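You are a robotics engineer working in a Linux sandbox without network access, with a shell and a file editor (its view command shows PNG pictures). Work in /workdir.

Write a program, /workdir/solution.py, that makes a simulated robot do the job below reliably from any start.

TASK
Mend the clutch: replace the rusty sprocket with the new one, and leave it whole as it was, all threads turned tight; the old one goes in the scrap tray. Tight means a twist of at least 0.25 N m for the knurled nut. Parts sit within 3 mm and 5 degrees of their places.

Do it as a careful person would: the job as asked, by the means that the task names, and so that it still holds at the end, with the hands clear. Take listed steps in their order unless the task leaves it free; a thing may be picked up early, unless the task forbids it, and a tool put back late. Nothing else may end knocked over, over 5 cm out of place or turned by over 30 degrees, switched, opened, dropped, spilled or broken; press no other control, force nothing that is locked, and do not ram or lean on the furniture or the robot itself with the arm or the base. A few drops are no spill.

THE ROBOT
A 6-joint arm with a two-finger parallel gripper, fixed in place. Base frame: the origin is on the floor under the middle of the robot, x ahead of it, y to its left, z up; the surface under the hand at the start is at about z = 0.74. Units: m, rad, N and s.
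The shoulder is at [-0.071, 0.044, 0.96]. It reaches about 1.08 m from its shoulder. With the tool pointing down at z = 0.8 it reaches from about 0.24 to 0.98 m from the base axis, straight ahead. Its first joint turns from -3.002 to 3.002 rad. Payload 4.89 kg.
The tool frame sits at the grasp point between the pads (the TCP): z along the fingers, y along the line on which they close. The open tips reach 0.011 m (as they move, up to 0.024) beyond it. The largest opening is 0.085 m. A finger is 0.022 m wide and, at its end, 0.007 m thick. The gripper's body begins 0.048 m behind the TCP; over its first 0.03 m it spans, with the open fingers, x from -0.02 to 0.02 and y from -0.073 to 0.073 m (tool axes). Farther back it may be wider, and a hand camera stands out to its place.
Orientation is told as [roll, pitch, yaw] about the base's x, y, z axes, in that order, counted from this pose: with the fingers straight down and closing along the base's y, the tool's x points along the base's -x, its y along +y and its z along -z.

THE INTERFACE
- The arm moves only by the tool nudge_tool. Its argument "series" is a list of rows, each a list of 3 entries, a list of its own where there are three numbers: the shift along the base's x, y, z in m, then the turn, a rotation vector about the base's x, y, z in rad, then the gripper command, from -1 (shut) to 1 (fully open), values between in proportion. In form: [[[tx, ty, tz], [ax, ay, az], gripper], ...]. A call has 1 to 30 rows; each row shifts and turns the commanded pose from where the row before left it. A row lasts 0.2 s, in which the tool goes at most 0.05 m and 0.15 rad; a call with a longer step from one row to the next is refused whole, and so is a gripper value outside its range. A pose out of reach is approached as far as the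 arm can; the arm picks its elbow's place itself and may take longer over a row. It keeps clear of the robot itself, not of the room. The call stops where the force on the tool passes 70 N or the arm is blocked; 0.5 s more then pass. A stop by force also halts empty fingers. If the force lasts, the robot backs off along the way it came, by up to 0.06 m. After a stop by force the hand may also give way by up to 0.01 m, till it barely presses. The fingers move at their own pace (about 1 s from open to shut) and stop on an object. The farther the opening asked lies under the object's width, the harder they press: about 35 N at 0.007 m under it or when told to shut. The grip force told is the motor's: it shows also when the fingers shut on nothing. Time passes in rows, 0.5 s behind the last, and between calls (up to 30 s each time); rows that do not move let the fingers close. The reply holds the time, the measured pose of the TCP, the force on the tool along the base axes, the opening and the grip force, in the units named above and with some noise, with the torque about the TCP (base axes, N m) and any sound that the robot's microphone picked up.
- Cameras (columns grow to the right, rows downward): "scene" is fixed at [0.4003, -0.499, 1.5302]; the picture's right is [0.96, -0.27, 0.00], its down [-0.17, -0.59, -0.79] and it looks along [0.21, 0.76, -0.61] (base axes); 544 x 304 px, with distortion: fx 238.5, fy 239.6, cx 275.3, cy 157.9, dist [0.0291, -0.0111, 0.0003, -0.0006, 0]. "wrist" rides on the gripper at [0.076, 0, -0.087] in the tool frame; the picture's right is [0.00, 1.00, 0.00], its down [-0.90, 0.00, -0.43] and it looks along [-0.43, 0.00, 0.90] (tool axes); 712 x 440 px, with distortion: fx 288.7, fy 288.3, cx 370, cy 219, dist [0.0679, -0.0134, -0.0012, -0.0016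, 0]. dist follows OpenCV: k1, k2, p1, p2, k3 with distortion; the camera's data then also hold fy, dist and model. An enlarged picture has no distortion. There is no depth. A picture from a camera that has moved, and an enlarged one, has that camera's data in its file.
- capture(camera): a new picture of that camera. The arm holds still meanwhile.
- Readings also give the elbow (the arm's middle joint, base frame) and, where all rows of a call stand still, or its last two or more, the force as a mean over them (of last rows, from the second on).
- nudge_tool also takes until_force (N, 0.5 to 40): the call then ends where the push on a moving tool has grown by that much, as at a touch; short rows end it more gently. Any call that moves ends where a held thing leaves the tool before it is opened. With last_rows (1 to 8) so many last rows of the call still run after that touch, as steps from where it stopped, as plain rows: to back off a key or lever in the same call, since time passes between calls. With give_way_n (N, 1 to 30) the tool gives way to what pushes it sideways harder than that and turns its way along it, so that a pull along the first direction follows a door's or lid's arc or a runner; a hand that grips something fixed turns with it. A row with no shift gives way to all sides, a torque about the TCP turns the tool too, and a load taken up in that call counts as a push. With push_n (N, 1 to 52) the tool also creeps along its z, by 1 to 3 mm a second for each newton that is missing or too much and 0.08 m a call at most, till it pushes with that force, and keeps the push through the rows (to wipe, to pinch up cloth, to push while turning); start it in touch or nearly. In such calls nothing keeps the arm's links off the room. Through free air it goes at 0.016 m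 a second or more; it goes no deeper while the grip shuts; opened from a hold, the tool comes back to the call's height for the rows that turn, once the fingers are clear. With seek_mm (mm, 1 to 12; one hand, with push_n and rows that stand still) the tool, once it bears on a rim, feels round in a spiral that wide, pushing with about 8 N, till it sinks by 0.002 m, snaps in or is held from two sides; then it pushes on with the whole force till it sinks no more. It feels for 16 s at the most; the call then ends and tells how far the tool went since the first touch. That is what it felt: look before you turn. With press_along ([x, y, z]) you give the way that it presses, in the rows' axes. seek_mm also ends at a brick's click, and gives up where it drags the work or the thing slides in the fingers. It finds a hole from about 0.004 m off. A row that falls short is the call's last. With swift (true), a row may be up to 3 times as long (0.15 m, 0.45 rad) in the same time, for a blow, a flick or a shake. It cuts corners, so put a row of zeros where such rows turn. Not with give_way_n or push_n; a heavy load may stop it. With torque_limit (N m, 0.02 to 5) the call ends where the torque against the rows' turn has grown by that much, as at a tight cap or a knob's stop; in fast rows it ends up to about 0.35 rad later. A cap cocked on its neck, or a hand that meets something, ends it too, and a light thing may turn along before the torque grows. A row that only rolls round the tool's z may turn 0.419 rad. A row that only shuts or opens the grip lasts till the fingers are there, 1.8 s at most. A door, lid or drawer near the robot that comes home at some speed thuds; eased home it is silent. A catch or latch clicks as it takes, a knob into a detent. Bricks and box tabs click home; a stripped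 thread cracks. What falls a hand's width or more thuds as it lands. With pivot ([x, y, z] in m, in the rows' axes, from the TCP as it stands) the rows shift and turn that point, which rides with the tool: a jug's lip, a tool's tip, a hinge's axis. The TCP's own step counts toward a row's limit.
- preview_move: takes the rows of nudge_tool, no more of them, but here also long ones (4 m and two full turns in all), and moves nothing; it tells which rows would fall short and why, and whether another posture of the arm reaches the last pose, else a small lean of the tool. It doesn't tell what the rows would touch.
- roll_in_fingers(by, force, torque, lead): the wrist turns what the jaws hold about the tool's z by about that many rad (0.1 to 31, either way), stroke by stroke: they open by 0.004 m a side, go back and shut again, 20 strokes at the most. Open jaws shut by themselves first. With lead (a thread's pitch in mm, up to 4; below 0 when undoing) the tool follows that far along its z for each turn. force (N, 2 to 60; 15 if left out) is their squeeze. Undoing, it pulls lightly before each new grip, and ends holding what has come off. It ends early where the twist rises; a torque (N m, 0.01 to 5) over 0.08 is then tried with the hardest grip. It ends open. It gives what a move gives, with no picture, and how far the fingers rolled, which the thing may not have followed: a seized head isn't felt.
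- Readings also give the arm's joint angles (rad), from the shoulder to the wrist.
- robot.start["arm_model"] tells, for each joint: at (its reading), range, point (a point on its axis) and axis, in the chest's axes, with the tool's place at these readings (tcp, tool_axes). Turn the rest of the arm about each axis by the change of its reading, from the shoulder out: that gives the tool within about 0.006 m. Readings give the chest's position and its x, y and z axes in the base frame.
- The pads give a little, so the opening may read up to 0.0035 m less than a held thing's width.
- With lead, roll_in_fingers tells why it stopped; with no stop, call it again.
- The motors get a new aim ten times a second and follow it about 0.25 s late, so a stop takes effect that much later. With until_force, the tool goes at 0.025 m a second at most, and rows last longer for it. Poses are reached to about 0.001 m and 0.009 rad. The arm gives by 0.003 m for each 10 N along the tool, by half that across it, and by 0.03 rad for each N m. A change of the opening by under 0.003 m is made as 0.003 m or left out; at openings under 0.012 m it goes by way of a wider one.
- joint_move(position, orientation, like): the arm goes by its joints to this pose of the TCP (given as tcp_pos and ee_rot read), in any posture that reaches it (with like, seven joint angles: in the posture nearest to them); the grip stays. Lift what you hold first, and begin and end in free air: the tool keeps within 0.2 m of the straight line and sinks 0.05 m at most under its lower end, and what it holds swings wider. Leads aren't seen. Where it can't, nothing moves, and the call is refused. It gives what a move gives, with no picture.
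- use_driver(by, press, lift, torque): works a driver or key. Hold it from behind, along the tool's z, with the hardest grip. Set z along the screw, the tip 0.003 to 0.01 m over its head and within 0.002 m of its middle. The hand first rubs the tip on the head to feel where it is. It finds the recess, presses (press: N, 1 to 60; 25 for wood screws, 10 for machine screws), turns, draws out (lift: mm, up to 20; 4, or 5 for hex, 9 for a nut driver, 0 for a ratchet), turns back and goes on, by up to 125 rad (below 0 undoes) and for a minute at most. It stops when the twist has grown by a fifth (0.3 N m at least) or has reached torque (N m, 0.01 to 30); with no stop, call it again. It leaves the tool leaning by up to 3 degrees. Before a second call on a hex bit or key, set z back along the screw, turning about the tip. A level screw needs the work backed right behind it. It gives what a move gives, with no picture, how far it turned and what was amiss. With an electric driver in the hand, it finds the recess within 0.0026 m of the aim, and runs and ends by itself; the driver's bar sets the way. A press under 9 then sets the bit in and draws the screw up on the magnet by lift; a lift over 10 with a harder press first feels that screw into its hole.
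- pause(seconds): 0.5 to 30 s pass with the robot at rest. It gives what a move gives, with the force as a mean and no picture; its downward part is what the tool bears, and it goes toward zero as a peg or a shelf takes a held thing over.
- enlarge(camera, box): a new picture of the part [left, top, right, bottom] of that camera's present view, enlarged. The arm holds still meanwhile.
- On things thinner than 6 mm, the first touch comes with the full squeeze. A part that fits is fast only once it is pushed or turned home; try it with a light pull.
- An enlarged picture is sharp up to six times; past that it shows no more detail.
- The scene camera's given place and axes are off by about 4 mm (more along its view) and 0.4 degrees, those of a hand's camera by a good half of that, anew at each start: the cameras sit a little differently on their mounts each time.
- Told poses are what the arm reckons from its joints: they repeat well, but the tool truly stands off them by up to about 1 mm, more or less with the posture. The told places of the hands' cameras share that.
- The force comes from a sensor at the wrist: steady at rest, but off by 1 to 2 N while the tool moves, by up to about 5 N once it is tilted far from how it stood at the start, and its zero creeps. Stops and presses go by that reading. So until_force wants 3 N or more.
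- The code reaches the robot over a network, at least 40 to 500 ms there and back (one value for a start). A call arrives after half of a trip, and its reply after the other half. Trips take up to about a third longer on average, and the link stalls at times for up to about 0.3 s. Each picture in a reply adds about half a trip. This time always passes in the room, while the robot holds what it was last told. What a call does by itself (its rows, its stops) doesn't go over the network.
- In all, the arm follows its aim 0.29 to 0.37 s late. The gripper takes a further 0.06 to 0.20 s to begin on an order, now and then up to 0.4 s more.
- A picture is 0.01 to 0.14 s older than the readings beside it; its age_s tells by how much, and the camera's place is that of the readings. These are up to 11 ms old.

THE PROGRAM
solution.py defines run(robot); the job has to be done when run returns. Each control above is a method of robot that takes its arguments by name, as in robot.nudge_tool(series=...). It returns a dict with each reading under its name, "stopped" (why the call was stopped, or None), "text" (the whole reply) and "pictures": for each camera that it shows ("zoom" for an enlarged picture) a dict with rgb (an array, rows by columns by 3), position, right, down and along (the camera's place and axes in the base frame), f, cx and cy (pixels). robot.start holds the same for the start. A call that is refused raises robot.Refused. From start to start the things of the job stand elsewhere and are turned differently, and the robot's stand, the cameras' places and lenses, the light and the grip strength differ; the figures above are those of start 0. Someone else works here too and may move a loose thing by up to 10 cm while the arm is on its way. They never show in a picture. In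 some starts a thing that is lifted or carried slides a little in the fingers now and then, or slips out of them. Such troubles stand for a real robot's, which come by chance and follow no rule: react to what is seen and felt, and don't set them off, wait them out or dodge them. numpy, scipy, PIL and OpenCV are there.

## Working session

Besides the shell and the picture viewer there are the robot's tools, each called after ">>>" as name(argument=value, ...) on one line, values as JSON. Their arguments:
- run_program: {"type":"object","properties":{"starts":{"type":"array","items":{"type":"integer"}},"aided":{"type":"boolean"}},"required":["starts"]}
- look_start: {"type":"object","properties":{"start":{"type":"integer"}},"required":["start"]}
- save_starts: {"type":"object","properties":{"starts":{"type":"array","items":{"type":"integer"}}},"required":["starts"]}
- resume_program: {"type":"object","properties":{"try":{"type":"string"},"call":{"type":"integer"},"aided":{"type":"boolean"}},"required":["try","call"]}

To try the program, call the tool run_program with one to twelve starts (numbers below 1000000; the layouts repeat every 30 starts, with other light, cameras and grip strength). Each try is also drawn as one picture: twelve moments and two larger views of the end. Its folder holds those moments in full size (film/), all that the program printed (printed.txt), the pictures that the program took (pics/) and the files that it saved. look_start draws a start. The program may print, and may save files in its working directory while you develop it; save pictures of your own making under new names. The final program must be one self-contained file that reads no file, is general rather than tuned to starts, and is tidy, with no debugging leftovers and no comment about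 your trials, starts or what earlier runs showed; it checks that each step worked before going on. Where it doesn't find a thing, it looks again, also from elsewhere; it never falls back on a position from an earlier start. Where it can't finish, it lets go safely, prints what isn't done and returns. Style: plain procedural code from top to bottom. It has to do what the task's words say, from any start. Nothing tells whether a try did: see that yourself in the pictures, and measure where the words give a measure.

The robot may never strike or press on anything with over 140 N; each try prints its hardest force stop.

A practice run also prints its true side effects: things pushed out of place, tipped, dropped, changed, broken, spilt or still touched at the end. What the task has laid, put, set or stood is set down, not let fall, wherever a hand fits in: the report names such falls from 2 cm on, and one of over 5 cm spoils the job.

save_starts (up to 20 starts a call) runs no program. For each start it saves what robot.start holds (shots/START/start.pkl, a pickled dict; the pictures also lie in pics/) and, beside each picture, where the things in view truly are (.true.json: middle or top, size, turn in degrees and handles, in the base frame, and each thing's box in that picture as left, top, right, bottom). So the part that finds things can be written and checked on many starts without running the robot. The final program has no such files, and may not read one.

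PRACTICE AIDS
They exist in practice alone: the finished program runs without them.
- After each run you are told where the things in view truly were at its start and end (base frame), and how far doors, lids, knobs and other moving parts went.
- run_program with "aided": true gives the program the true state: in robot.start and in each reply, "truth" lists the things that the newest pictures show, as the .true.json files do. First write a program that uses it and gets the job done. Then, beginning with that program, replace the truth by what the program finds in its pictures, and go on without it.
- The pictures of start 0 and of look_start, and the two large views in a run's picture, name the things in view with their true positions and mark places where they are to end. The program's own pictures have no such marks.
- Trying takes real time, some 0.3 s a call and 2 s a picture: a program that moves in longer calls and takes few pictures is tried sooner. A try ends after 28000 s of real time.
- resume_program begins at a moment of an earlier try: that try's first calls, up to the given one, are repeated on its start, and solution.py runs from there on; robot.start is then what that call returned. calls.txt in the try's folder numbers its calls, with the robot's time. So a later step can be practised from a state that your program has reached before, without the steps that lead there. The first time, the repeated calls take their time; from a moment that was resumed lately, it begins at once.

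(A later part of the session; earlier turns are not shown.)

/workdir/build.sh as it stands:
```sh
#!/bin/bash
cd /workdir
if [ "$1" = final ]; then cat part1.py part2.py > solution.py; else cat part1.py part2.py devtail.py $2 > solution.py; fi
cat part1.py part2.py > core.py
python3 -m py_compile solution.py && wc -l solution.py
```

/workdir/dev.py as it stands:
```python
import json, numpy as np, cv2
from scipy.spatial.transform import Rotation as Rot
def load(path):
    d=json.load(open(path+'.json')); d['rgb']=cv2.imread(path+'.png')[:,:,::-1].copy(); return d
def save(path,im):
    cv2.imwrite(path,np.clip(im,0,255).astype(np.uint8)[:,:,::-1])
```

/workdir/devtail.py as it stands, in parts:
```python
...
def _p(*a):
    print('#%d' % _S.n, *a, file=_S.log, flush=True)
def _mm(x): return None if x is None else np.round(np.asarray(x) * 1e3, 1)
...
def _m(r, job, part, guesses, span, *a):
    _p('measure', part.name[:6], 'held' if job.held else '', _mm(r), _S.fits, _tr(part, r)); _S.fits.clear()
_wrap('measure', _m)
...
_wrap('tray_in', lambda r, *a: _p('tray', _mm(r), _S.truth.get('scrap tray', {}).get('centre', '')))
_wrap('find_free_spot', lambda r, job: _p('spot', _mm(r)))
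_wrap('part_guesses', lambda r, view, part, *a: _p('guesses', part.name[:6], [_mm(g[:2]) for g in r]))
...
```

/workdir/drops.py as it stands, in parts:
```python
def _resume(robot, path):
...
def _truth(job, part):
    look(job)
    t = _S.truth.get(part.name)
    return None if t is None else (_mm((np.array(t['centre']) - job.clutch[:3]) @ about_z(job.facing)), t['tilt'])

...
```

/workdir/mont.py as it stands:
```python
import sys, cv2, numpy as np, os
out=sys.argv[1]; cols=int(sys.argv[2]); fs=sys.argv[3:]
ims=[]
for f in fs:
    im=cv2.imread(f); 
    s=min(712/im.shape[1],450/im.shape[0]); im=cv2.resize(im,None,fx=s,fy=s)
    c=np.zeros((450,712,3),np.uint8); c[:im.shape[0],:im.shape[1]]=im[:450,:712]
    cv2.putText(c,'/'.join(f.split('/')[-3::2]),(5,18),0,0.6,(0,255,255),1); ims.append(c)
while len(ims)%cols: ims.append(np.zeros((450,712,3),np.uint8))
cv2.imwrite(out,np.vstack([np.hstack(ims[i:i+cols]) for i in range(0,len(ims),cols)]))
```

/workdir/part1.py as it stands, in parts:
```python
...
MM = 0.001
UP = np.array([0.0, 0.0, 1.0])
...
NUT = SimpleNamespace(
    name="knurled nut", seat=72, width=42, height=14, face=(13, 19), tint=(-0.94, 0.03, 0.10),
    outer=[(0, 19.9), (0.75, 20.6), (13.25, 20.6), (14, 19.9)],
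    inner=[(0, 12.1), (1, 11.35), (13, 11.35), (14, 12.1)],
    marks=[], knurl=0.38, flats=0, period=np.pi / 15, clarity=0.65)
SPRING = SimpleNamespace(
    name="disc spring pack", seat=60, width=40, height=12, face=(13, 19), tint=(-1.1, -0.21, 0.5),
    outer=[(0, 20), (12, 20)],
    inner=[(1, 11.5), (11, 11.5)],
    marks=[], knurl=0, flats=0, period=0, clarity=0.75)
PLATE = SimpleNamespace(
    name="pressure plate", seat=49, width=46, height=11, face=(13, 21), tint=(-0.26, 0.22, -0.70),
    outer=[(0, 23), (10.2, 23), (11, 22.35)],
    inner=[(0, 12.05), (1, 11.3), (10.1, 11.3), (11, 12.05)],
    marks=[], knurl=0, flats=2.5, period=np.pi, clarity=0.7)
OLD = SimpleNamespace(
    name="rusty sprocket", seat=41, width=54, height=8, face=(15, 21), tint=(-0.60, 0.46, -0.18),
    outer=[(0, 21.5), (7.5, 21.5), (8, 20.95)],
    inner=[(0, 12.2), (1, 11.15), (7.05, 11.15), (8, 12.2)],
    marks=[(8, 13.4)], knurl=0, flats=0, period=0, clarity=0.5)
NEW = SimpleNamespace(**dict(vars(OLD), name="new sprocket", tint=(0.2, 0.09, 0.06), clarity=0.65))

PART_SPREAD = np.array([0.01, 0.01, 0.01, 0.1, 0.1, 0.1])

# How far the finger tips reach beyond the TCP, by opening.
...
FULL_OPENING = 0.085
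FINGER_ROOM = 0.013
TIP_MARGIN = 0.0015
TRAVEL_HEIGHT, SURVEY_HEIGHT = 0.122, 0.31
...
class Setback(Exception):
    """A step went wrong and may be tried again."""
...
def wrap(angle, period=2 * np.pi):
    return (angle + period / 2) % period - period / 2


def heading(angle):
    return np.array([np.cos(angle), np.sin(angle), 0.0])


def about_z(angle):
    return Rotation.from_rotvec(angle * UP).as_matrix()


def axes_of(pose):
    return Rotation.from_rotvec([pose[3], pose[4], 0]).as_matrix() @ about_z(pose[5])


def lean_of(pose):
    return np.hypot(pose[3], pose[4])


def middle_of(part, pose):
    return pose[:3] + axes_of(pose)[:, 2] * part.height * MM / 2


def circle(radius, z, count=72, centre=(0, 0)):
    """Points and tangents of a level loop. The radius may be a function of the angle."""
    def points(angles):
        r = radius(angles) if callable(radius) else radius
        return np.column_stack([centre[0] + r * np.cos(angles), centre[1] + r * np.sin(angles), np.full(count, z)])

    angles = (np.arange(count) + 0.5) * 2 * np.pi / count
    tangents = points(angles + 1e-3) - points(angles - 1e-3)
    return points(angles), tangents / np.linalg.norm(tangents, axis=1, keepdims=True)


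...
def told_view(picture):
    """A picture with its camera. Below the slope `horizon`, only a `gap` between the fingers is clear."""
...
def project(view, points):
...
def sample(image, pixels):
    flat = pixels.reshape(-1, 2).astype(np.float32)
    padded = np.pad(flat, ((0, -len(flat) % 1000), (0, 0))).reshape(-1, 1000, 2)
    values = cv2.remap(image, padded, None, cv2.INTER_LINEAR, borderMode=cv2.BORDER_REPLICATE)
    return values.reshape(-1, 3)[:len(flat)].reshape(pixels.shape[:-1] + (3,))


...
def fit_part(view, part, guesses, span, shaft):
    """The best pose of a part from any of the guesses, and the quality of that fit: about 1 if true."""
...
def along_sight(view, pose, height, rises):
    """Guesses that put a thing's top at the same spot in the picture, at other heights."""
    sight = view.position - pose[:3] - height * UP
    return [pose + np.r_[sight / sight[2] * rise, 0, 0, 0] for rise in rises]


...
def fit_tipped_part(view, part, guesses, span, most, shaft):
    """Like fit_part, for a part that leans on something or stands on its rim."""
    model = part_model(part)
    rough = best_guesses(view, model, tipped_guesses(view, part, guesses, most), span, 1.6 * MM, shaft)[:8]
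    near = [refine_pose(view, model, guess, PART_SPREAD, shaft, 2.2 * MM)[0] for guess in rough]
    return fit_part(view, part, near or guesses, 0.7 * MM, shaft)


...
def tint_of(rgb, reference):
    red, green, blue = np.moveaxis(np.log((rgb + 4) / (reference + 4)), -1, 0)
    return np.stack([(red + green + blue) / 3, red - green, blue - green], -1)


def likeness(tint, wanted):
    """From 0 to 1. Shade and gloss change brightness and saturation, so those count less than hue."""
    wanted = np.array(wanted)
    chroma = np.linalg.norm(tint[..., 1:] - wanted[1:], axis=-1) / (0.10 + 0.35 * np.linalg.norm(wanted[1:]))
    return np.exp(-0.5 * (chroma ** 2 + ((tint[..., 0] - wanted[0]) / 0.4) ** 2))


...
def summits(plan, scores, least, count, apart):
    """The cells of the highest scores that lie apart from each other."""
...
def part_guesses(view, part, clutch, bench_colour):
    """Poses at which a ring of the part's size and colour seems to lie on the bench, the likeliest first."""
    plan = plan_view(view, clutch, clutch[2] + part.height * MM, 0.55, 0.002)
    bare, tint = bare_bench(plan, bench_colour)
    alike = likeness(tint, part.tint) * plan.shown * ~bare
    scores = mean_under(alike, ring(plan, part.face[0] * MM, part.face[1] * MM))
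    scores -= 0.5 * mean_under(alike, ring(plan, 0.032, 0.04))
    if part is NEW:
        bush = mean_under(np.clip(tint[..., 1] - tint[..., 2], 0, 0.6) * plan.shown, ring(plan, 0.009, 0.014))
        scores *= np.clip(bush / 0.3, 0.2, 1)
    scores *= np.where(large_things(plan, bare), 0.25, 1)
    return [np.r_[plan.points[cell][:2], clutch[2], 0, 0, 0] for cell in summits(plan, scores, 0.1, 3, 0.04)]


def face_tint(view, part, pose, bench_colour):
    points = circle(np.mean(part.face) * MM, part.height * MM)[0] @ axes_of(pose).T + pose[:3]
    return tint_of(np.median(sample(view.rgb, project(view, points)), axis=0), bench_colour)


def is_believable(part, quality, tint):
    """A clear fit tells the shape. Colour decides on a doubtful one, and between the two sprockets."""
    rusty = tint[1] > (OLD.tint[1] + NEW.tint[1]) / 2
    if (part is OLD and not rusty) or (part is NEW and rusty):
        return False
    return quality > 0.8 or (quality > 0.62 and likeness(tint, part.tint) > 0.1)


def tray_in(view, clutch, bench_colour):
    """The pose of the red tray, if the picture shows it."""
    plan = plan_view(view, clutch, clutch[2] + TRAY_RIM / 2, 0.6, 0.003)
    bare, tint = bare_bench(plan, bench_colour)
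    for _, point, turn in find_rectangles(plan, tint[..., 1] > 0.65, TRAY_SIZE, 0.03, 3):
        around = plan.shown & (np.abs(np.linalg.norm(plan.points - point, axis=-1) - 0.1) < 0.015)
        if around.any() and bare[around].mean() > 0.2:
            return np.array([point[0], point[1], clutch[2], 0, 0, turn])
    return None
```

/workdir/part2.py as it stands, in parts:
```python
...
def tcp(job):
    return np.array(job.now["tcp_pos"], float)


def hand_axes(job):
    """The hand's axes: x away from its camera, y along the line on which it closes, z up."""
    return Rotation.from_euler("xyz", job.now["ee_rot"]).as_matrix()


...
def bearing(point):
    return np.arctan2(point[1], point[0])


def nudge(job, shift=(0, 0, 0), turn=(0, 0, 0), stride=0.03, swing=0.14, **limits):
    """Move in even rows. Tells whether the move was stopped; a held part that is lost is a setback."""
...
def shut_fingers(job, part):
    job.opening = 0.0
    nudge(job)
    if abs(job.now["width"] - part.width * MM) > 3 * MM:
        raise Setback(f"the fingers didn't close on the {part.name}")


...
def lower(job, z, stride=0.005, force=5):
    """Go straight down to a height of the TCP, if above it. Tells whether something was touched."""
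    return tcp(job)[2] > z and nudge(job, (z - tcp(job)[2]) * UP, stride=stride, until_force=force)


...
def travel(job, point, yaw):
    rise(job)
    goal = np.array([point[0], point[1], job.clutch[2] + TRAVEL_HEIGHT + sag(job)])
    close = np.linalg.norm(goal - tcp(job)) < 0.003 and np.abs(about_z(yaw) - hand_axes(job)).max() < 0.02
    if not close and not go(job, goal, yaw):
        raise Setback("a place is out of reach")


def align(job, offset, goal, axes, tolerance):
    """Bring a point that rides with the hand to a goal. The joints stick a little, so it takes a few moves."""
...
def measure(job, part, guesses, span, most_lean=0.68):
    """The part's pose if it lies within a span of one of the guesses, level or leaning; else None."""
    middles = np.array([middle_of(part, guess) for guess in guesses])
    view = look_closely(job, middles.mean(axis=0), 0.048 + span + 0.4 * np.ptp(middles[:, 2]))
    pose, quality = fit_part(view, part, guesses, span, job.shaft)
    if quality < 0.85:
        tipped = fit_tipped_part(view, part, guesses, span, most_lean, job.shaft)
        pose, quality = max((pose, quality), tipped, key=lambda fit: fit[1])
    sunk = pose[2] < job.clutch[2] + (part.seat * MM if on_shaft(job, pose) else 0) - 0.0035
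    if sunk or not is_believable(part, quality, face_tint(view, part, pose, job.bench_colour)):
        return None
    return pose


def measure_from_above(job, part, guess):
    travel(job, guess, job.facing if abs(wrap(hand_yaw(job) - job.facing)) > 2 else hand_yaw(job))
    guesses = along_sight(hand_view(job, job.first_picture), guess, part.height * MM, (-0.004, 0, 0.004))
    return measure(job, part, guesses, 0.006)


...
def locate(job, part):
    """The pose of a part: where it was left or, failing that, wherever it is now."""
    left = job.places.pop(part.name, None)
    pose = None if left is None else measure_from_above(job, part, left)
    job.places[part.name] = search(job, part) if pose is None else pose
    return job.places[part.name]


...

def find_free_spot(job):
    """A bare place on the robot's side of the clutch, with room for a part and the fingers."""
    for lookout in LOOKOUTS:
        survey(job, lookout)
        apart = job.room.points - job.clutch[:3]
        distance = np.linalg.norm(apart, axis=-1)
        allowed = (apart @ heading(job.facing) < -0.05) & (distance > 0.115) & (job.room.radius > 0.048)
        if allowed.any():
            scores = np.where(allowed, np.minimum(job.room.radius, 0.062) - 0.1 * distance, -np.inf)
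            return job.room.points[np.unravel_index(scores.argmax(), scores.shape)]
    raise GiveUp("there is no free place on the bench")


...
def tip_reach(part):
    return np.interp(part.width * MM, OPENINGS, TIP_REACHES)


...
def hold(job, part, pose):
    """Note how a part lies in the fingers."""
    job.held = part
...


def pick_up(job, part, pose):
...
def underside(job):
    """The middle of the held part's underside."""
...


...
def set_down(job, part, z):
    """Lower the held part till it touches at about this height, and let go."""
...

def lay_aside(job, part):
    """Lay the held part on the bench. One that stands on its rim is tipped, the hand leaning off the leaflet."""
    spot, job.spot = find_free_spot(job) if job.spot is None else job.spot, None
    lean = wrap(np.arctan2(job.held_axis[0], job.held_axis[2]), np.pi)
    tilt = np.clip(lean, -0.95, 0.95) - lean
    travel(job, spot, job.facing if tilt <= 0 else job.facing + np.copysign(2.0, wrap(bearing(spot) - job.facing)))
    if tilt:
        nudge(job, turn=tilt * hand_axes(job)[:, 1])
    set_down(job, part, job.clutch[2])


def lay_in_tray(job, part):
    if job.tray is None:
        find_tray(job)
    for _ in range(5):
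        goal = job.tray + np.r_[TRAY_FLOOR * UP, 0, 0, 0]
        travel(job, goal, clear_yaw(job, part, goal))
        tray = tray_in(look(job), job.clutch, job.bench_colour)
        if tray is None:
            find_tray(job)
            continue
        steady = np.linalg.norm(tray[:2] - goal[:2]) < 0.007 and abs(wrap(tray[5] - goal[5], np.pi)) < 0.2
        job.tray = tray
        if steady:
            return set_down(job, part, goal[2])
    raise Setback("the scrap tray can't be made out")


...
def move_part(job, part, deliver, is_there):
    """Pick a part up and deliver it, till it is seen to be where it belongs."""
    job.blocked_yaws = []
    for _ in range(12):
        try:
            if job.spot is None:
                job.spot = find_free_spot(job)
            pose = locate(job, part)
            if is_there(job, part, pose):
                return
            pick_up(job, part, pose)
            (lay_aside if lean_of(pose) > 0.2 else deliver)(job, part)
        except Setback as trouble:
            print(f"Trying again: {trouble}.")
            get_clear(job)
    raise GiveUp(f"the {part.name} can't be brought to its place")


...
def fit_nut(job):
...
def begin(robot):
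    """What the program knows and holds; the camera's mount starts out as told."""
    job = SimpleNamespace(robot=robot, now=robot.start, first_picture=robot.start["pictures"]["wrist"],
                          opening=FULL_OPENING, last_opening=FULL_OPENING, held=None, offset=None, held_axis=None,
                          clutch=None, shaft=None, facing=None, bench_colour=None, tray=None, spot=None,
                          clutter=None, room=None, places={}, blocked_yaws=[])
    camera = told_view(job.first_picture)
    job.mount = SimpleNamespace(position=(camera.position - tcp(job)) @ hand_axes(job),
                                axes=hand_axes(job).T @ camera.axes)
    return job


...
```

View /workdir/m.png

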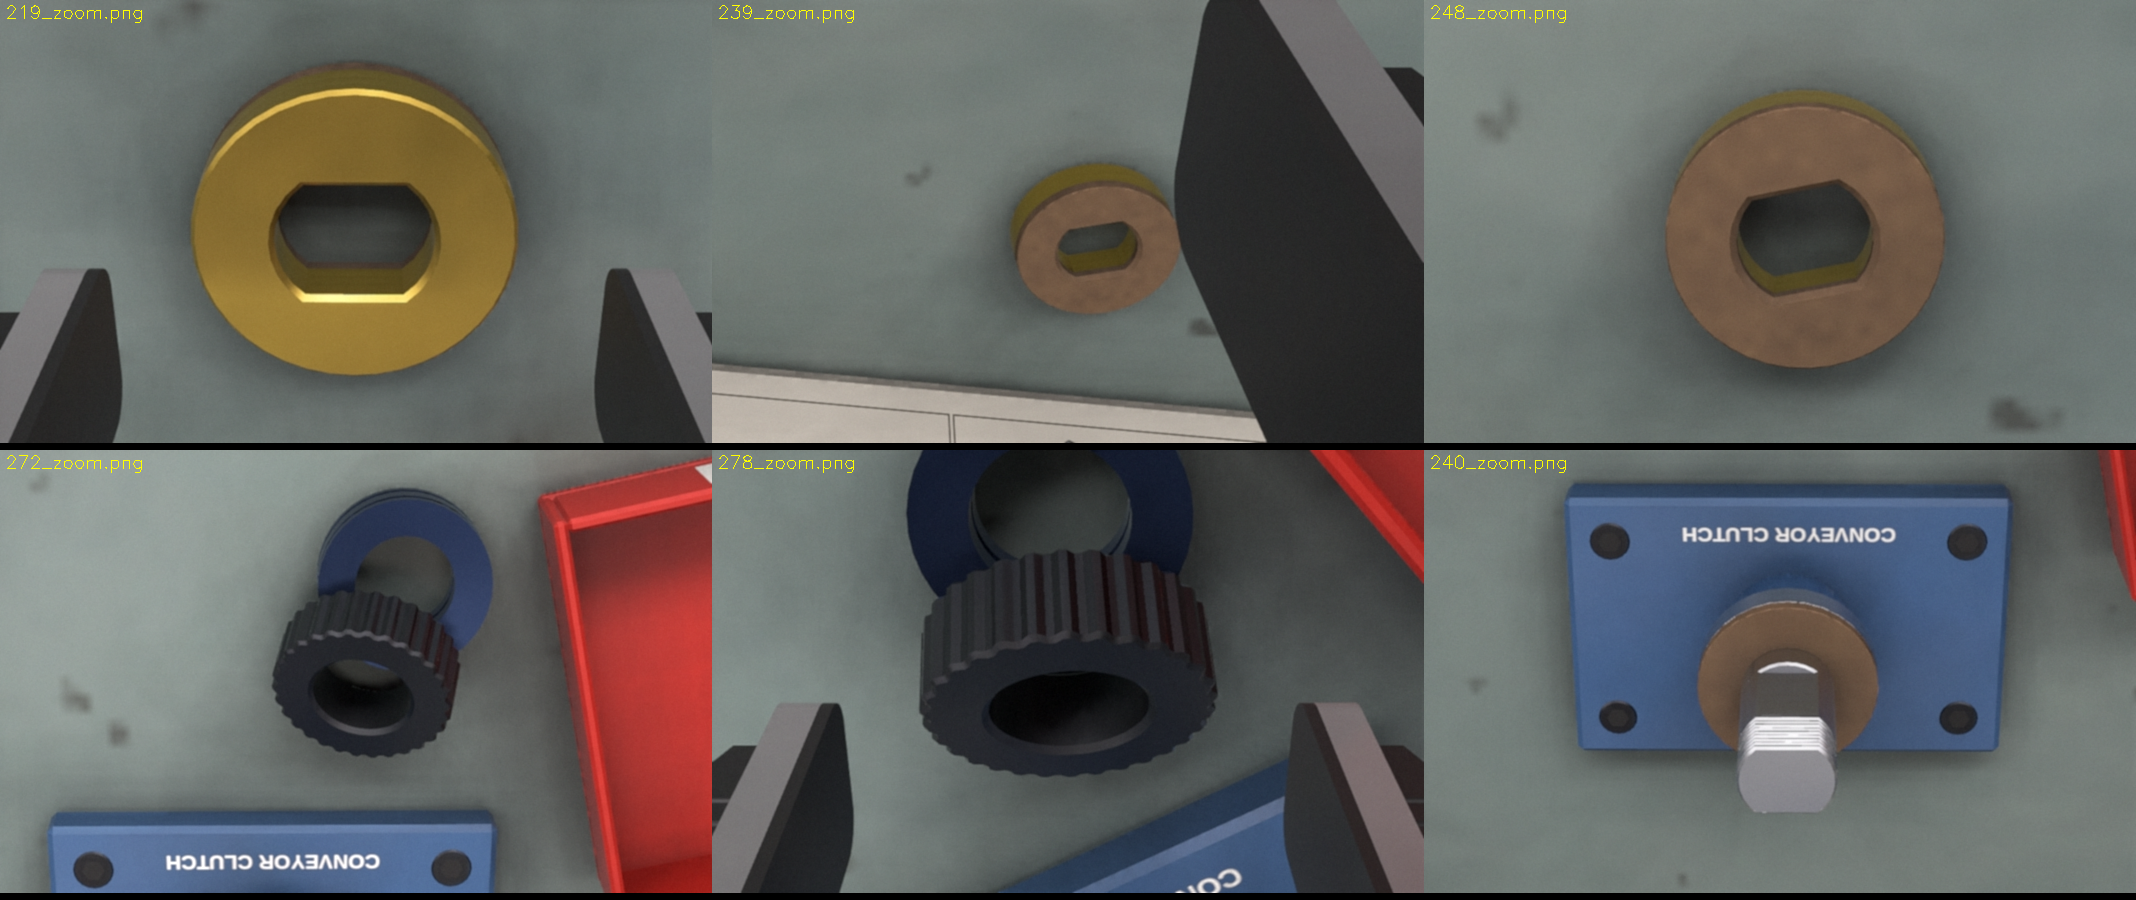

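```bash
cd /workdir && cat > t14.py <<'EOF'
from part1 import *
from dev import load,save
import time,sys,itertools
np.set_printoptions(suppress=True,linewidth=200,legacy='1.25')
sh=np.array([.48,.6,.8215]); B=np.array([116.4,122.3,117.7])
V={n:told_view(load('runs/023_start11/pics/%s_zoom'%n)) for n in ('239','246','248','219','216','240')}
def g0(v,z=.751):
    d=v.axes@np.r_[(np.array([356,220])-v.centre)/v.focal,1]
    return np.r_[(v.position+d*(z-v.position[2])/d[2])[:2],.74,0,0,0]
def mk(o,i): return SimpleNamespace(**dict(vars(PLATE),outer=o,inner=i))
I=PLATE.inner
C={'same':PLATE,'mirror':mk([(0,22.35),(.8,23),(11,23)],I),
 'm2':mk([(0,22.35),(.8,23),(9,23),(11,23)],I),
 'm3':mk([(0,22.35),(.8,23),(9,23),(9.01,22.6),(11,22.6)],I),
 'm4':mk([(0,22.35),(.8,23),(10.6,23),(11,22.7)],I),
 'm5':mk([(0.8,23),(11,23)],I),
 'm6':mk([(0.8,23),(11,22.8)],[(1,11.3),(10,11.3),(11,12.05)]),
 'm7':mk([(0.8,23),(11,22.8)],[(1,11.3),(10,11.3)]),
 }
for k,P in C.items():
    out=[]
    for n,v in V.items():
        p,q=fit_part(v,P,along_sight(v,g0(v),.011,(-.004,0,.004)),0.018,sh)
        out.append('%s q%.2f z%.1f'%(n,q,p[2]*1e3))
    print(k,' | '.join(out))
EOF
python3 t14.py; python3 -c "
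import cv2
a=cv2.imread('/workdir/runs/023_start11/pics/248_zoom.png')[70:390,220:540]; b=cv2.imread('/workdir/runs/023_start11/pics/251_zoom.png'); c=cv2.imread('/workdir/runs/023_start11/pics/239_zoom.png')[150:330,290:470]
import numpy as np
cv2.imwrite('/workdir/m.png',np.hstack([cv2.resize(a,(800,800),interpolation=cv2.INTER_CUBIC),cv2.resize(c,(800,800),interpolation=cv2.INTER_CUBIC)]))"
```

```text
same 239 q0.57 z746.3 | 246 q0.65 z747.0 | 248 q0.65 z737.7 | 219 q1.22 z738.0 | 216 q1.14 z737.9 | 240 q0.60 z745.1
mirror 239 q0.99 z735.6 | 246 q0.95 z735.8 | 248 q0.93 z737.1 | 219 q0.83 z738.4 | 216 q0.90 z738.3 | 240 q0.94 z743.7
m2 239 q0.86 z735.5 | 246 q0.82 z735.8 | 248 q0.87 z737.2 | 219 q0.77 z738.4 | 216 q0.81 z737.9 | 240 q0.94 z743.5
m3 239 q0.58 z740.6 | 246 q0.69 z741.7 | 248 q0.77 z738.3 | 219 q0.87 z736.9 | 216 q0.94 z736.1 | 240 q0.79 z747.6
m4 239 q0.73 z737.4 | 246 q0.70 z737.7 | 248 q0.95 z737.7 | 219 q0.82 z738.0 | 216 q0.79 z737.1 | 240 q0.75 z745.7
m5 239 q0.97 z735.6 | 246 q0.95 z735.8 | 248 q0.93 z737.1 | 219 q0.83 z738.4 | 216 q0.90 z738.3 | 240 q0.94 z743.7
m6 239 q0.82 z737.3 | 246 q0.84 z737.5 | 248 q0.90 z737.5 | 219 q0.83 z738.5 | 216 q0.85 z734.6 | 240 q1.04 z745.9
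m7 239 q0.90 z736.9 | 246 q0.95 z737.3 | 248 q1.03 z737.5 | 219 q0.97 z735.5 | 216 q1.03 z734.5 | 240 q1.06 z745.9
```

View /workdir/m.png

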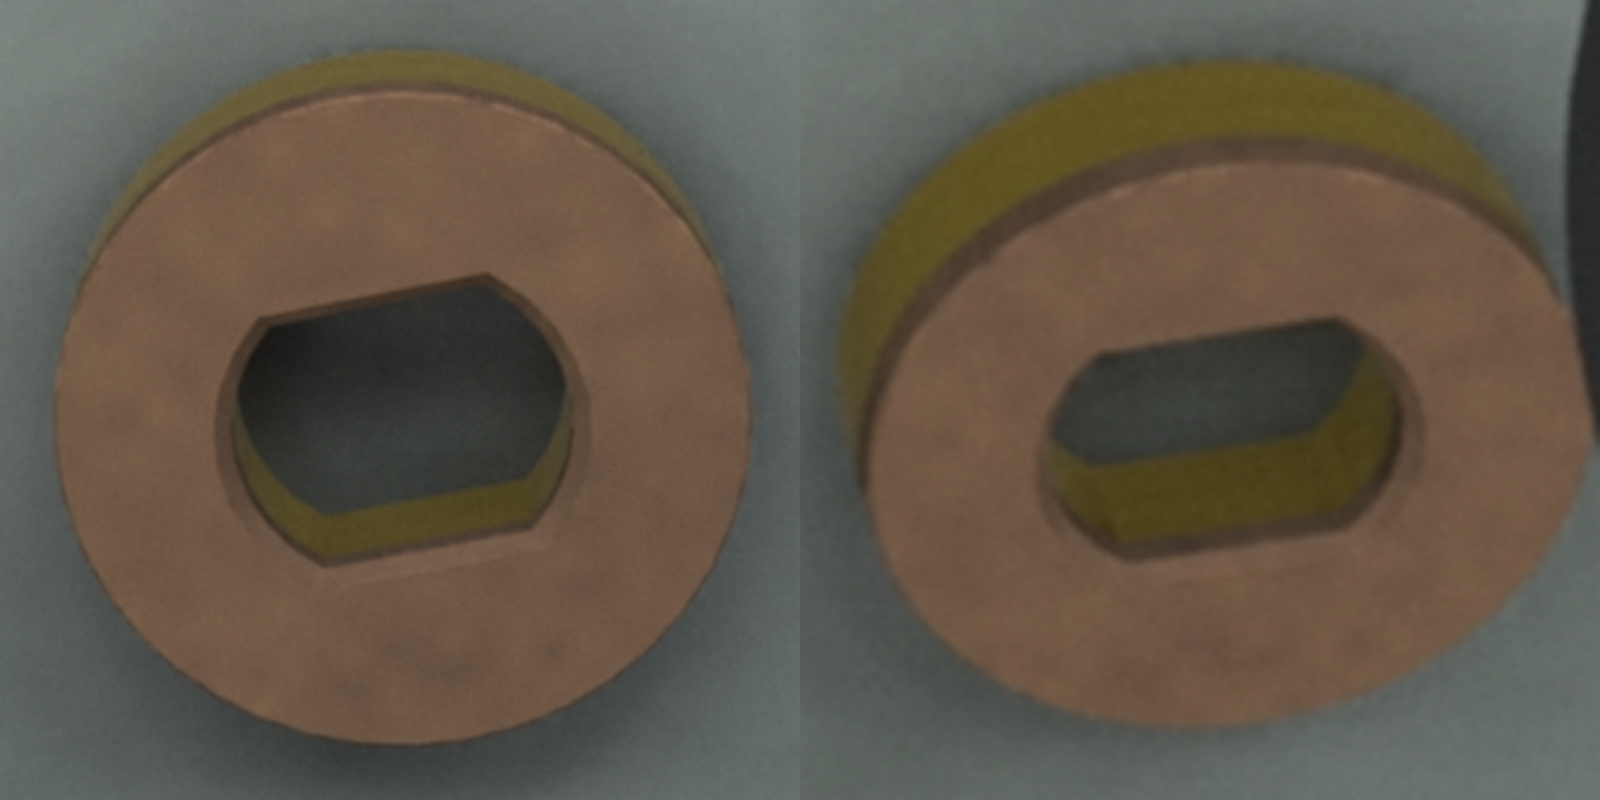

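```bash
cd /workdir && python3 - <<'EOF'
p=open('part1.py').read()
def rep(a,b):
    global p
    assert p.count(a)==1,(p.count(a),a)
    p=p.replace(a,b)
rep('''NEW = SimpleNamespace(**dict(vars(OLD), name="new sprocket", tint=(0.2, 0.09, 0.06), clarity=0.65))
''','''NEW = SimpleNamespace(**dict(vars(OLD), name="new sprocket", tint=(0.2, 0.09, 0.06), clarity=0.65))
# The pressure plate upside down shows its friction lining. The other parts look alike on both faces.
LINING = SimpleNamespace(**dict(vars(PLATE), tint=(-0.30, 0.28, -0.19), outer=[(0, 22.35), (0.8, 23), (11, 23)]))
''')
rep('''def circle(radius''','''def looks_of(part):
    return (PLATE, LINING) if part is PLATE else (part,)


def circle(radius''')
rep("    alike = likeness(tint, part.tint) * plan.shown * ~bare\n","    alike = np.max([likeness(tint, side.tint) for side in looks_of(part)], axis=0) * plan.shown * ~bare\n")
rep("summits(plan, scores, 0.1, 3, 0.04)]","summits(plan, scores, 0.1, 4, 0.04)]")
a=p.index('def face_tint'); b=p.index('def tray_in')
p=p[:a]+'''def face_tint(view, part, pose, bench_colour):
    """The tint of that face of a fitted part which is turned to the camera."""
    top = (view.position - pose[:3]) @ axes_of(pose)[:, 2] > 0
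    points = circle(np.mean(part.face) * MM, top * part.height * MM)[0] @ axes_of(pose).T + pose[:3]
    return tint_of(np.median(sample(view.rgb, project(view, points)), axis=0), bench_colour)


def is_believable(part, quality, tint):
    """A clear fit tells the shape. Colour decides on a doubtful one, and between things of one shape."""
    twins = [other for other in (NUT, SPRING, PLATE, LINING, OLD, NEW) if other.width == part.width]
    nearest = min(twins, key=lambda other: np.linalg.norm(tint[1:] - other.tint[1:]))
    return nearest is part and (quality > 0.8 or (quality > 0.62 and likeness(tint, part.tint) > 0.1))


'''+p[b:]
rep("FINGER_ROOM = 0.013\n","FINGER_WIDTH, FINGER_ROOM = 0.022, 0.013\n")
open('part1.py','w').write(p)

p=open('part2.py').read()
a=p.index('    pose, quality = fit_part(view, part, guesses, span, job.shaft)'); b=p.index('def measure_from_above')
p=p[:a]+'''    fits = [(*fit_part(view, side, guesses, span, job.shaft), side) for side in looks_of(part)]
    if max(quality for _, quality, _ in fits) < 0.85:
        fits += [(*fit_tipped_part(view, side, guesses, span, most_lean, job.shaft), side) for side in looks_of(part)]
    for pose, quality, side in sorted(fits, key=lambda fit: -fit[1]):
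        over_hub = np.linalg.norm(middle_of(part, pose)[:2] - job.shaft[:2]) < 0.025
        sunk = pose[2] < job.clutch[2] + over_hub * part.seat * MM - 0.0035
        if not sunk and is_believable(side, quality, face_tint(view, side, pose, job.bench_colour)):
            job.upside_down = side is not part
            return pose
    return None


'''+p[b:]
rep('''def find_free_spot(job):
    """A bare place on the robot's side of the clutch, with room for a part and the fingers."""
''','''def find_free_spot(job, before=0.05):
    """A bare place at least so far before the clutch, with room for a part and the fingers."""
''')
rep("(apart @ heading(job.facing) < -0.05)","(apart @ heading(job.facing) < -before)")
rep('''def lay_aside(job, part):
    """Lay the held part on the bench. One that stands on its rim is tipped, the hand leaning off the leaflet."""
''','''def sideways_yaw(job, spot):
    """The yaw at which the hand, tilted so that its camera rises, leans away from the leaflet."""
    return bearing(spot) + np.copysign(np.pi / 2, wrap(bearing(spot) - job.facing))


def lay_aside(job, part):
    """Lay the held part on the bench. One that stands on its rim is tipped till it will settle flat."""
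''')
rep("job.facing if tilt <= 0 else job.facing + np.copysign(2.0, wrap(bearing(spot) - job.facing)))","sideways_yaw(job, spot) if tilt > 0 else job.facing)")
rep('''def lay_in_tray(job''','''def turn_over(job, part, pose):
    """Take a part to a roomy place, stand it on its rim with the hand aslant, and lay it on its other face."""
    spot = job.spot = find_free_spot(job, 0.18)
    yaw = sideways_yaw(job, spot)
    pick_up(job, part, pose)
    travel(job, spot, yaw)
    set_down(job, part, job.clutch[2])
    pose = measure(job, part, [job.places[part.name]], 0.006)
    if pose is None:
        raise Setback(f"the {part.name} isn't where it was laid")

    first, last = (about_z(yaw) @ Rotation.from_rotvec([0, tilt, 0]).as_matrix() for tilt in (0.96, -0.61))
    finger_corner = np.array([FINGER_WIDTH / 2, 0, -tip_reach(part)])
    above = np.r_[pose[:2], job.clutch[2] + 0.04]
    align(job, finger_corner, above + 0.04 * UP, first, 2 * MM)
    align(job, finger_corner, above, first, 0.7 * MM)
    if lower(job, tcp(job)[2] - 0.04 + TIP_MARGIN, stride=0.002):
        nudge(job, 0.003 * UP)
    shut_fingers(job, part)
    hold(job, part, np.r_[pose[:2], job.clutch[2], 0, 0, 0])
    nudge(job, 0.04 * UP, stride=0.01)
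    align(job, job.offset, above, last, 2 * MM)
    middle = underside(job) + hand_axes(job) @ job.held_axis * part.height * MM / 2
    set_down(job, part, job.clutch[2])

    pose = np.r_[np.zeros(3), 1.5 * heading(yaw + np.pi / 2)[:2], 0]
    pose[:3] = np.r_[middle[:2], job.clutch[2] + part.width * MM / 2] - middle_of(part, pose)
    pick_up(job, part, pose)
    lay_aside(job, part)


def lay_in_tray(job''')
rep('''            if is_there(job, part, pose):
                return
            pick_up(job, part, pose)
            (lay_aside if lean_of(pose) > 0.2 else deliver)(job, part)
''','''            if lean_of(pose) > 0.2:
                pick_up(job, part, pose)
                lay_aside(job, part)
            elif job.upside_down:
                turn_over(job, part, pose)
            elif is_there(job, part, pose):
                return
            else:
                pick_up(job, part, pose)
                deliver(job, part)
''')
rep("places={}, blocked_yaws=[])","places={}, upside_down=False, blocked_yaws=[])")
open('part2.py','w').write(p)
p=open('devtail.py').read()
rep("'held' if job.held else '', _mm(r)","'held' if job.held else '', 'UPSIDE' if job.upside_down and r is not None else '', _mm(r)")
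open('devtail.py','w').write(p)
EOF
cat drops.py > x.py && cat >> x.py <<'EOF'

def run(robot):
    job = _resume(robot, '/workdir/runs/021_start11/job.pkl')
    try:
        job.spot = find_free_spot(job)
        for part in (PLATE, NUT, NEW):
            turn_over(job, part, locate(job, part))
            _p('TURNED', part.name)
            move_part(job, part, lay_aside, is_laid_aside)
            _p('LAID', part.name, _truth(job, part))
        for part in (NEW, PLATE, SPRING):
            move_part(job, part, put_on_shaft, is_mounted)
        fit_nut(job)
        _p('DONE', [_truth(job, part) for part in (NEW, PLATE, SPRING, NUT)])
    except (GiveUp, Setback) as e:
        print('END', e)
EOF
./build.sh dev x.py
```

```text
1303 solution.py
```

>>> resume_program(try="021_start11", call=118, aided=true)

```text
start 11: the program crashed; ended at 286 s after 10 calls; force stops 0; side effects: none; picture: runs/024_start11/film.png
truly, at the start (base frame, m): new sprocket middle [0.67, 0.57, 0.764], turned 0.0 degrees; pressure plate middle [0.48, 0.6, 0.794], turned 0.0 degrees; disc spring pack middle [0.48, 0.6, 0.806], turned 0.0 degrees; knurled nut middle [0.48, 0.6, 0.819], turned 0.0 degrees; rusty sprocket middle [0.48, 0.6, 0.785], turned 0.0 degrees; scrap tray top [0.348, 0.528, 0.744], turned 14.0 degrees
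truly, at the end (base frame, m): new sprocket middle [0.67, 0.57, 0.764], turned 0.0 degrees; pressure plate middle [0.441, 0.428, 0.746], turned -1.0 degrees; disc spring pack middle [0.576, 0.516, 0.746], turned 0.0 degrees; knurled nut middle [0.498, 0.486, 0.747], turned 164.0 degrees; rusty sprocket middle [0.344, 0.531, 0.748], turned -10.0 degrees; scrap tray top [0.348, 0.528, 0.744], turned 14.0 degrees; scrap tray middle [0.348, 0.528, 0.754], turned 14.0 degrees
Traceback (most recent call last):
  File "solution.py", line 1294, in run
    turn_over(job, part, locate(job, part))
    ~~~~~~~~~^^^^^^^^^^^^^^^^^^^^^^^^^^^^^^
  File "solution.py", line 960, in turn_over
    spot = job.spot = find_free_spot(job, 0.18)
                      ~~~~~~~~~~~~~~^^^^^^^^^^^
  File "solution.py", line 1232, in g
    if after: after(r, *a, **k)
              ~~~~~^^^^^^^^^^^^
TypeError: <lambda>() takes 2 positional arguments but 3 were given
```

```bash
cd /workdir && sed -i "s/_wrap('find_free_spot', lambda r, job:/_wrap('find_free_spot', lambda r, job, *a:/" devtail.py && ./build.sh dev x.py; wc -l part1.py part2.py
```

```text
1303 solution.py
  507 part1.py
  696 part2.py
 1203 total
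```

>>> resume_program(try="021_start11", call=118, aided=true)

```text
start 11: the program ran to its end; ended at 1071 s after 346 calls; force stops 0; side effects: none; picture: runs/025_start11/film.png
truly, at the start (base frame, m): new sprocket middle [0.67, 0.57, 0.764], turned 0.0 degrees; pressure plate middle [0.48, 0.6, 0.794], turned 0.0 degrees; disc spring pack middle [0.48, 0.6, 0.806], turned 0.0 degrees; knurled nut middle [0.48, 0.6, 0.819], turned 0.0 degrees; rusty sprocket middle [0.48, 0.6, 0.785], turned 0.0 degrees; scrap tray top [0.348, 0.528, 0.744], turned 14.0 degrees
truly, at the end (base frame, m): new sprocket middle [0.48, 0.6, 0.785], turned 55.0 degrees; pressure plate middle [0.48, 0.6, 0.795], turned 0.0 degrees; disc spring pack middle [0.48, 0.599, 0.806], turned 0.0 degrees; knurled nut middle [0.48, 0.6, 0.819], turned -136.0 degrees; rusty sprocket middle [0.344, 0.531, 0.748], turned -10.0 degrees; scrap tray top [0.348, 0.528, 0.744], turned 14.0 degrees; scrap tray middle [0.348, 0.528, 0.754], turned 14.0 degrees; leaflet middle [0.486, 0.876, 0.873], turned -6.0 degrees
```

```bash
cd /workdir; grep -vE " tray |row [0-9]+: (touch|the torque)" runs/025_start11/trace.txt | cut -c1-200 | head -100
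```

```text
#3 spot [558.2 432.3 740.4]
#5 guesses pressu [array([442.2, 430.3]), array([482.2, 614.3]), array([346.2, 530.3]), array([672.2, 572.3])]
#6 measure pressu   [440.9 428.9 739.7  31.1  35.5  -6.8] [(0.89, [-0.1, 0.27, -0.77]), (0.88, [-0.1, 0.27, -0.77])] ('true-', array([ 0.1,  0.8, -0.8]), 0)
#8 measure pressu   [441.2 428.4 740.1   3.1  -1.4 -11.4] [(1.16, [0.05, 0.26, -0.77]), (0.89, [0.04, 0.26, -0.77])] ('true-', array([ 0.2,  0.4, -0.4]), 0)
#10 spot [540.2 417.3 740.4]
#14 measure pressu   [441.4 428.7 739.9   2.4   0.5 -11.2] [(1.21, [-0.22, 0.25, -0.72]), (0.84, [-0.23, 0.26, -0.72])] ('true-', array([ 0.4,  0.6, -0.6]), 0)
#20 picked pressu [ -0.3  -0.1 -22.7] 0.0459
#26 measure pressu   [539.8 418.8 739.9  -3.9  -4.5 657.6] [(1.15, [0.27, 0.25, -0.73]), (0.95, [0.27, 0.25, -0.73])] ('true-', array([ 0.8, -0.2, -0.6]), 0)
#36 yaw 40
#42 picked pressu [  5.2   0.7 -13.5] 0.0456
#48 TURNED pressure plate
#48 == pressure plate lay_aside 396.7
#50 spot [441.2 429.3 740.4]
#52 measure pressu   None [(0.18, [-0.19, 0.28, -0.19]), (0.2, [-0.19, 0.29, -0.2]), (0.29, [-0.2, 0.28, -0.2]), (0.36, [-0.21, 0.29, -0.2])] 
#54 guesses pressu [array([550.2, 418.3]), array([480.2, 614.3]), array([346.2, 530.3]), array([672.2, 570.3])]
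#55 measure pressu  UPSIDE [ 550.8  417.9  738.2    4.2   -5.1 1124.2] [(0.65, [-0.22, 0.29, -0.2]), (0.86, [-0.22, 0.28, -0.2])] ('true-', array([ 0.8, -0.1, -2.3]), 180)
#57 measure pressu  UPSIDE [ 550.4  418.3  739.1    4.2   -0.7 1120.7] [(0.7, [-0.19, 0.28, -0.2]), (0.97, [-0.19, 0.28, -0.19])] ('true-', array([ 0.4,  0.3, -1.4]), 180)
#59 spot [453.2 420.3 740.4]
#63 measure pressu  UPSIDE [ 550.4  418.5  739.3   -0.2    0.7 1125.8] [(0.72, [-0.27, 0.28, -0.18]), (1.03, [-0.27, 0.28, -0.18])] ('true-', array([ 0.4,  0.5, -1.2]), 180)
#67 picked pressu [ -0.3   0.5 -23.6] 0.0459
#73 measure pressu  UPSIDE [ 453.8  421.5  739.1   12.7   -6.4 1872.3] [(0.62, [-0.17, 0.29, -0.2]), (0.93, [-0.17, 0.29, -0.2])] ('true-', array([ 0.8,  0.5, -1.4]), 180)
#85 yaw 45
#93 picked pressu [  5.3  -0.5 -12.6] 0.0452
#101 spot [558.2 432.3 740.4]
#103 measure pressu   [ 460.4  420.1  740.     5.6   -0.3 -260.8] [(0.4, [0.05, 0.25, -0.76]), (0.47, [0.05, 0.25, -0.76]), (1.13, [0.03, 0.25, -0.77]), (0.57, [0.04, 0.26, -0.76])] ('true-', array([ 
#104 LAID pressure plate (array([-180.4,   19.8,    5.6]), 0)
#106 guesses knurle [array([498.2, 484.3]), array([568.2, 508.3]), array([438.2, 574.3]), array([480.2, 602.3])]
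#107 measure knurle   [497.9 486.6 740.1   2.7  -1.7 170.1] [(1.19, [-0.45, 0.06, 0.07])] ('true-', array([-0.1,  0.6,  0.1]), 0)
#109 measure knurle   [498.3 487.  740.3   0.9  -1.2 169.9] [(1.22, [-0.89, 0.06, 0.09])] ('true-', array([0.3, 1. , 0.3]), 0)
#111 spot [549.2 417.3 740.4]
#115 measure knurle   [498.3 486.8 740.2   0.6  -0.9 168.9] [(1.21, [-0.91, 0.03, 0.12])] ('true-', array([0.3, 0.8, 0.2]), 0)
#120 picked knurle [  0.1   0.3 -24. ] 0.0422
#126 measure knurle   [548.8 417.1 740.1   0.6  -1.2 -14.5] [(1.21, [-0.36, 0.05, 0.08])] ('true-', array([0.8, 0.1, 0.1]), 0)
#136 yaw 35
#143 picked knurle [  6.9  -0.  -12.4] 0.0411
#149 TURNED knurled nut
#149 == knurled nut lay_aside 657.5
#151 spot [507.2 486.3 740.4]
#153 measure knurle   [552.4 415.  739.8  -0.8   0.5 113.3] [(1.11, [-0.75, 0.06, 0.09])] ('true-', array([ 0.4, -0. , -0.2]), 180)
#154 LAID knurled nut (array([-185.1,  -72.2,    6.6]), 180)
#156 guesses new sp [array([680.2, 578.3]), array([488.2, 620.3]), array([300.2, 478.3]), array([278.2, 560.3])]
#157 measure new sp   [670.5 569.4 759.5  -7.6  -1.    0.4] [(0.9, [0.29, 0.06, 0.05])] ('true-', array([ 0.5, -0.5, -0.5]), 0)
#159 measure new sp   [670.2 570.4 759.9   1.9  -0.1   0.9] [(1.27, [0.19, 0.05, 0.08])] ('true-', array([ 0.2,  0.4, -0.1]), 0)
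#161 spot [369.2 411.3 740.4]
#165 measure new sp   [670.1 570.4 760.2   4.3   0.2   0.6] [(1.19, [0.03, 0.02, 0.13])] ('true-', array([0.1, 0.4, 0.2]), 0)
#173 picked new sp [ -0.   -0.7 -21.3] 0.0541
#179 measure new sp   [369.  411.6 739.8  -1.8  -7.6  -0. ] [(1.22, [0.41, 0.08, 0.04])] ('true-', array([ 1. ,  0.6, -0.2]), 0)
#189 yaw 50
#195 picked new sp [  3.4  -0.6 -12.2] 0.0537
#201 TURNED new sprocket
#201 == new sprocket lay_aside 784.9
#203 spot [507.2 486.3 740.4]
#205 measure new sp   [366.3 412.6 739.8   4.3  -3.6   0.2] [(1.21, [0.42, 0.08, 0.04])] ('true-', array([ 0.3,  0.5, -0.2]), 180)
#206 LAID new sprocket (array([-188.6,  113.8,    3.6]), 180)
#206 == new sprocket put_on_shaft 792.2
#207 measure new sp   [366.2 412.5 739.7   4.   -4.    0.2] [(1.2, [0.49, 0.08, 0.04])] ('true-', array([ 0.2,  0.5, -0.3]), 180)
#210 measure new sp   [366.3 412.6 739.9   0.2  -1.2   0.1] [(1.2, [0.06, 0.06, 0.08])] ('true-', array([ 0.3,  0.6, -0.1]), 180)
#216 picked new sp [ -0.2  -0.3 -21.7] 0.0537
#218 measure new sp held  [480.6 600.2 840.4   5.8  -7.3   0. ] [(1.04, [-0.03, 0.02, 0.15])] ('true-', array([0.5, 0.2, 0.4]), 180)
#219 aligned [ 0.1 -0.1  3.4] offset [ -0.4   0.  -22.3] [0.007, 0.005, 1.567]
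#222 slide True [ 0.3  0.4 -0.2]
#225 measure new sp   [480.5 600.5 780.9   0.2  -1.    0.2] [(1.14, [0.08, 0.05, 0.07])] ('true-', array([ 0.4,  0.5, -0.1]), 180)
#225 == pressure plate put_on_shaft 830.9
#227 measure pressu   [ 460.3  419.9  739.8    4.     0.2 -262.1] [(1.14, [0.03, 0.26, -0.77]), (0.89, [0.03, 0.26, -0.78])] ('true-', array([ 0.3, -0.1, -0.7]), 0)
#230 measure pressu   [ 460.3  420.3  739.9    2.8   -0.6 -261.2] [(1.24, [-0.24, 0.26, -0.72]), (0.85, [-0.24, 0.26, -0.72])] ('true-', array([ 0.3,  0.3, -0.6]), 0)
#234 picked pressu [ -0.1   0.1 -22.7] 0.0456
#236 measure pressu held  [ 480.   600.7  838.9    6.     5.7 2879.2] [(1.16, [-0.43, 0.24, -0.69]), (0.92, [-0.43, 0.24, -0.69])] ('true-', array([ 20. , 180.6,  98.4]), 0)
#238 measure pressu held  [480.3 600.1 840.3   4.7   5.2   0.3] [(1.16, [-0.36, 0.23, -0.71]), (0.92, [-0.36, 0.24, -0.7])] ('true-', array([ 20.4, 180.1,  99.8]), 0)
#239 aligned [0.2 0.1 3.6] offset [  0.   0. -23.] [0.0, -0.002, 1.827]
#244 slide True [-0.1  0.3 -0.3]
#247 measure pressu   [480.1 600.4 788.9   7.   -0.4  -1.4] [(1.06, [-0.29, 0.25, -0.73]), (1.05, [-0.29, 0.24, -0.72])] ('true-', array([ 0.1,  0.4, -0.6]), 0)
#247 == disc spring pack put_on_shaft 872.7
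#249 guesses disc s [array([574.2, 514.3]), array([444.2, 588.3]), array([550.2, 418.3]), array([508.2, 576.3])]
#250 measure disc s   [576.8 516.6 738.3   4.1  -6.7  -0.4] [(1.06, [-0.71, -0.18, 0.44])] ('true-', array([ 0.7,  0.6, -1.7]), 0)
#252 measure disc s   [575.7 516.6 739.7  -0.    0.5  -0.3] [(1.2, [-0.94, -0.18, 0.46])] ('true-', array([-0.3,  0.6, -0.3]), 0)
#255 measure disc s   [576.  516.6 739.5   1.7  -0.8   0.3] [(1.2, [-1.12, -0.21, 0.51])] ('true-', array([-0. ,  0.6, -0.5]), 0)
#260 picked disc s [  0.2   0.2 -24.6] 0.0401
#262 measure disc s held  [479.9 600.9 837.2   6.1  -3.7  -0.8] [(1.1, [-1.28, -0.28, 0.56])] ('true-', array([-0.2,  0.9, -0.8]), 0)
#266 aligned [-0.3  0.   4.4] offset [  0.3  -0.  -25.4] [0.002, 0.0, 1.573]
#269 slide True [-0. -0. -1.]
#272 measure disc s   [480.3 600.2 799.6   2.3   1.6  -0. ] [(1.21, [-1.25, -0.24, 0.53])] ('true-', array([ 0.3,  1.2, -0.4]), 0)
#272 == knurled nut put_on_shaft 915.5
#274 measure knurle   [552.5 415.  740.2  -0.5  -0.9 113. ] [(1.14, [-0.62, 0.06, 0.08])] ('true-', array([0.5, 0. , 0.2]), 180)
#277 measure knurle   [552.5 415.2 740.2  -2.   -1.3 112.9] [(1.02, [-1.06, 0.05, 0.13])] ('true-', array([0.4, 0.2, 0.2]), 180)
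#281 picked knurle [ -0.1  -0.2 -24.1] 0.0415
#283 measure knurle held  [480.1 600.1 838.3  -9.3  -9.9 112.4] [(1.04, [-1.14, 0.02, 0.16])] ('true-', array([-0. ,  0.2,  0.3]), 179)
#288 aligned [-0.1  0.2  4.4] offset [ -0.2   0.  -24.2] [0.007, -0.007, 1.565]
#290 slide True [-0.   0.4 -0.1]
#293 measure knurle   [480.2 600.2 816.8  -7.2  -2.4 114.6] [(0.96, [-1.04, 0.02, 0.15])] ('true-', array([0.2, 0.3, 0.8]), 180)
#304 measure knurle   [ 480.3  600.4  815.9    4.3   -0.2 3159.4] [(1.07, [-0.21, 0.05, 0.1])] ('true-', array([0.3, 0.4, 0.9]), 180)
#312 measure knurle   [ 480.3  600.2  814.5    3.2   -2.6 3267.6] [(1.05, [-0.22, 0.06, 0.1])] ('true-', array([0.2, 0.2, 0.5]), 180)
#320 measure knurle   [ 480.5  600.4  813.6    2.3   -1.4 3171.6] [(1.03, [-0.08, 0.04, 0.09])] ('true-', array([0.5, 0.3, 0.6]), 180)
#328 measure knurle   [ 480.2  600.2  812.5    2.9   -1.3 3284.5] [(1.02, [-0.24, 0.06, 0.1])] ('true-', array([0.2, 0.2, 0.5]), 180)
#336 measure knurle   [ 480.1  600.3  812.2   -3.5   -1.8 3240.7] [(1.02, [-1.16, 0.04, 0.16])] ('true-', array([0.1, 0.3, 0.2]), 180)
#338    roll_ [480.2 600.1 836.1] [0.0, 0.0, 1.229] F [-0.3, -0.3, -1.1] T [0.04, -0.06, -0.01] 0.0619 the twist at the wrist rose to the torque asked for  0.122
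#342 measure knurle   [ 480.4  600.3  812.    -4.5   -1.2 3253.8] [(0.98, [-1.01, 0.01, 0.15])] ('true-', array([0.4, 0.3, 0. ]), 180)
#346 DONE [(array([-0.3,  0.2, 44.6]), 180), (array([-0.3,  0.2, 54.6]), 0), (array([-1.3,  0.2, 65.6]), 0), (array([-0.3,  0.2, 78.6]), 180)]
```

```bash
cd /workdir/runs/025_start11/pics; python3 - <<'EOF'
import glob,json,numpy as np
for f in sorted(glob.glob('*_zoom.json')):
    d=json.load(open(f)); p=np.array(d['position'])
    if p[2]<0.915: print(f[:3],np.round(p,3),end=' | ')
EOF
```

```text
164 [0.441 0.352 0.881] | 219 [0.551 0.343 0.879] | 276 [0.499 0.412 0.882] | 330 [0.67  0.495 0.9  ] | 378 [0.365 0.338 0.878] | 399 [0.459 0.345 0.881] | 425 [0.576 0.441 0.882] | 448 [0.552 0.339 0.881] | 
```

```bash
cd /workdir/runs/025_start11/pics; python3 ../../../mont.py /workdir/m.png 3 330_zoom.png 378_zoom.png 425_zoom.png 276_zoom.png 448_zoom.png 219_zoom.png 2>&1 | tail -1
```

```text
(no output)
```

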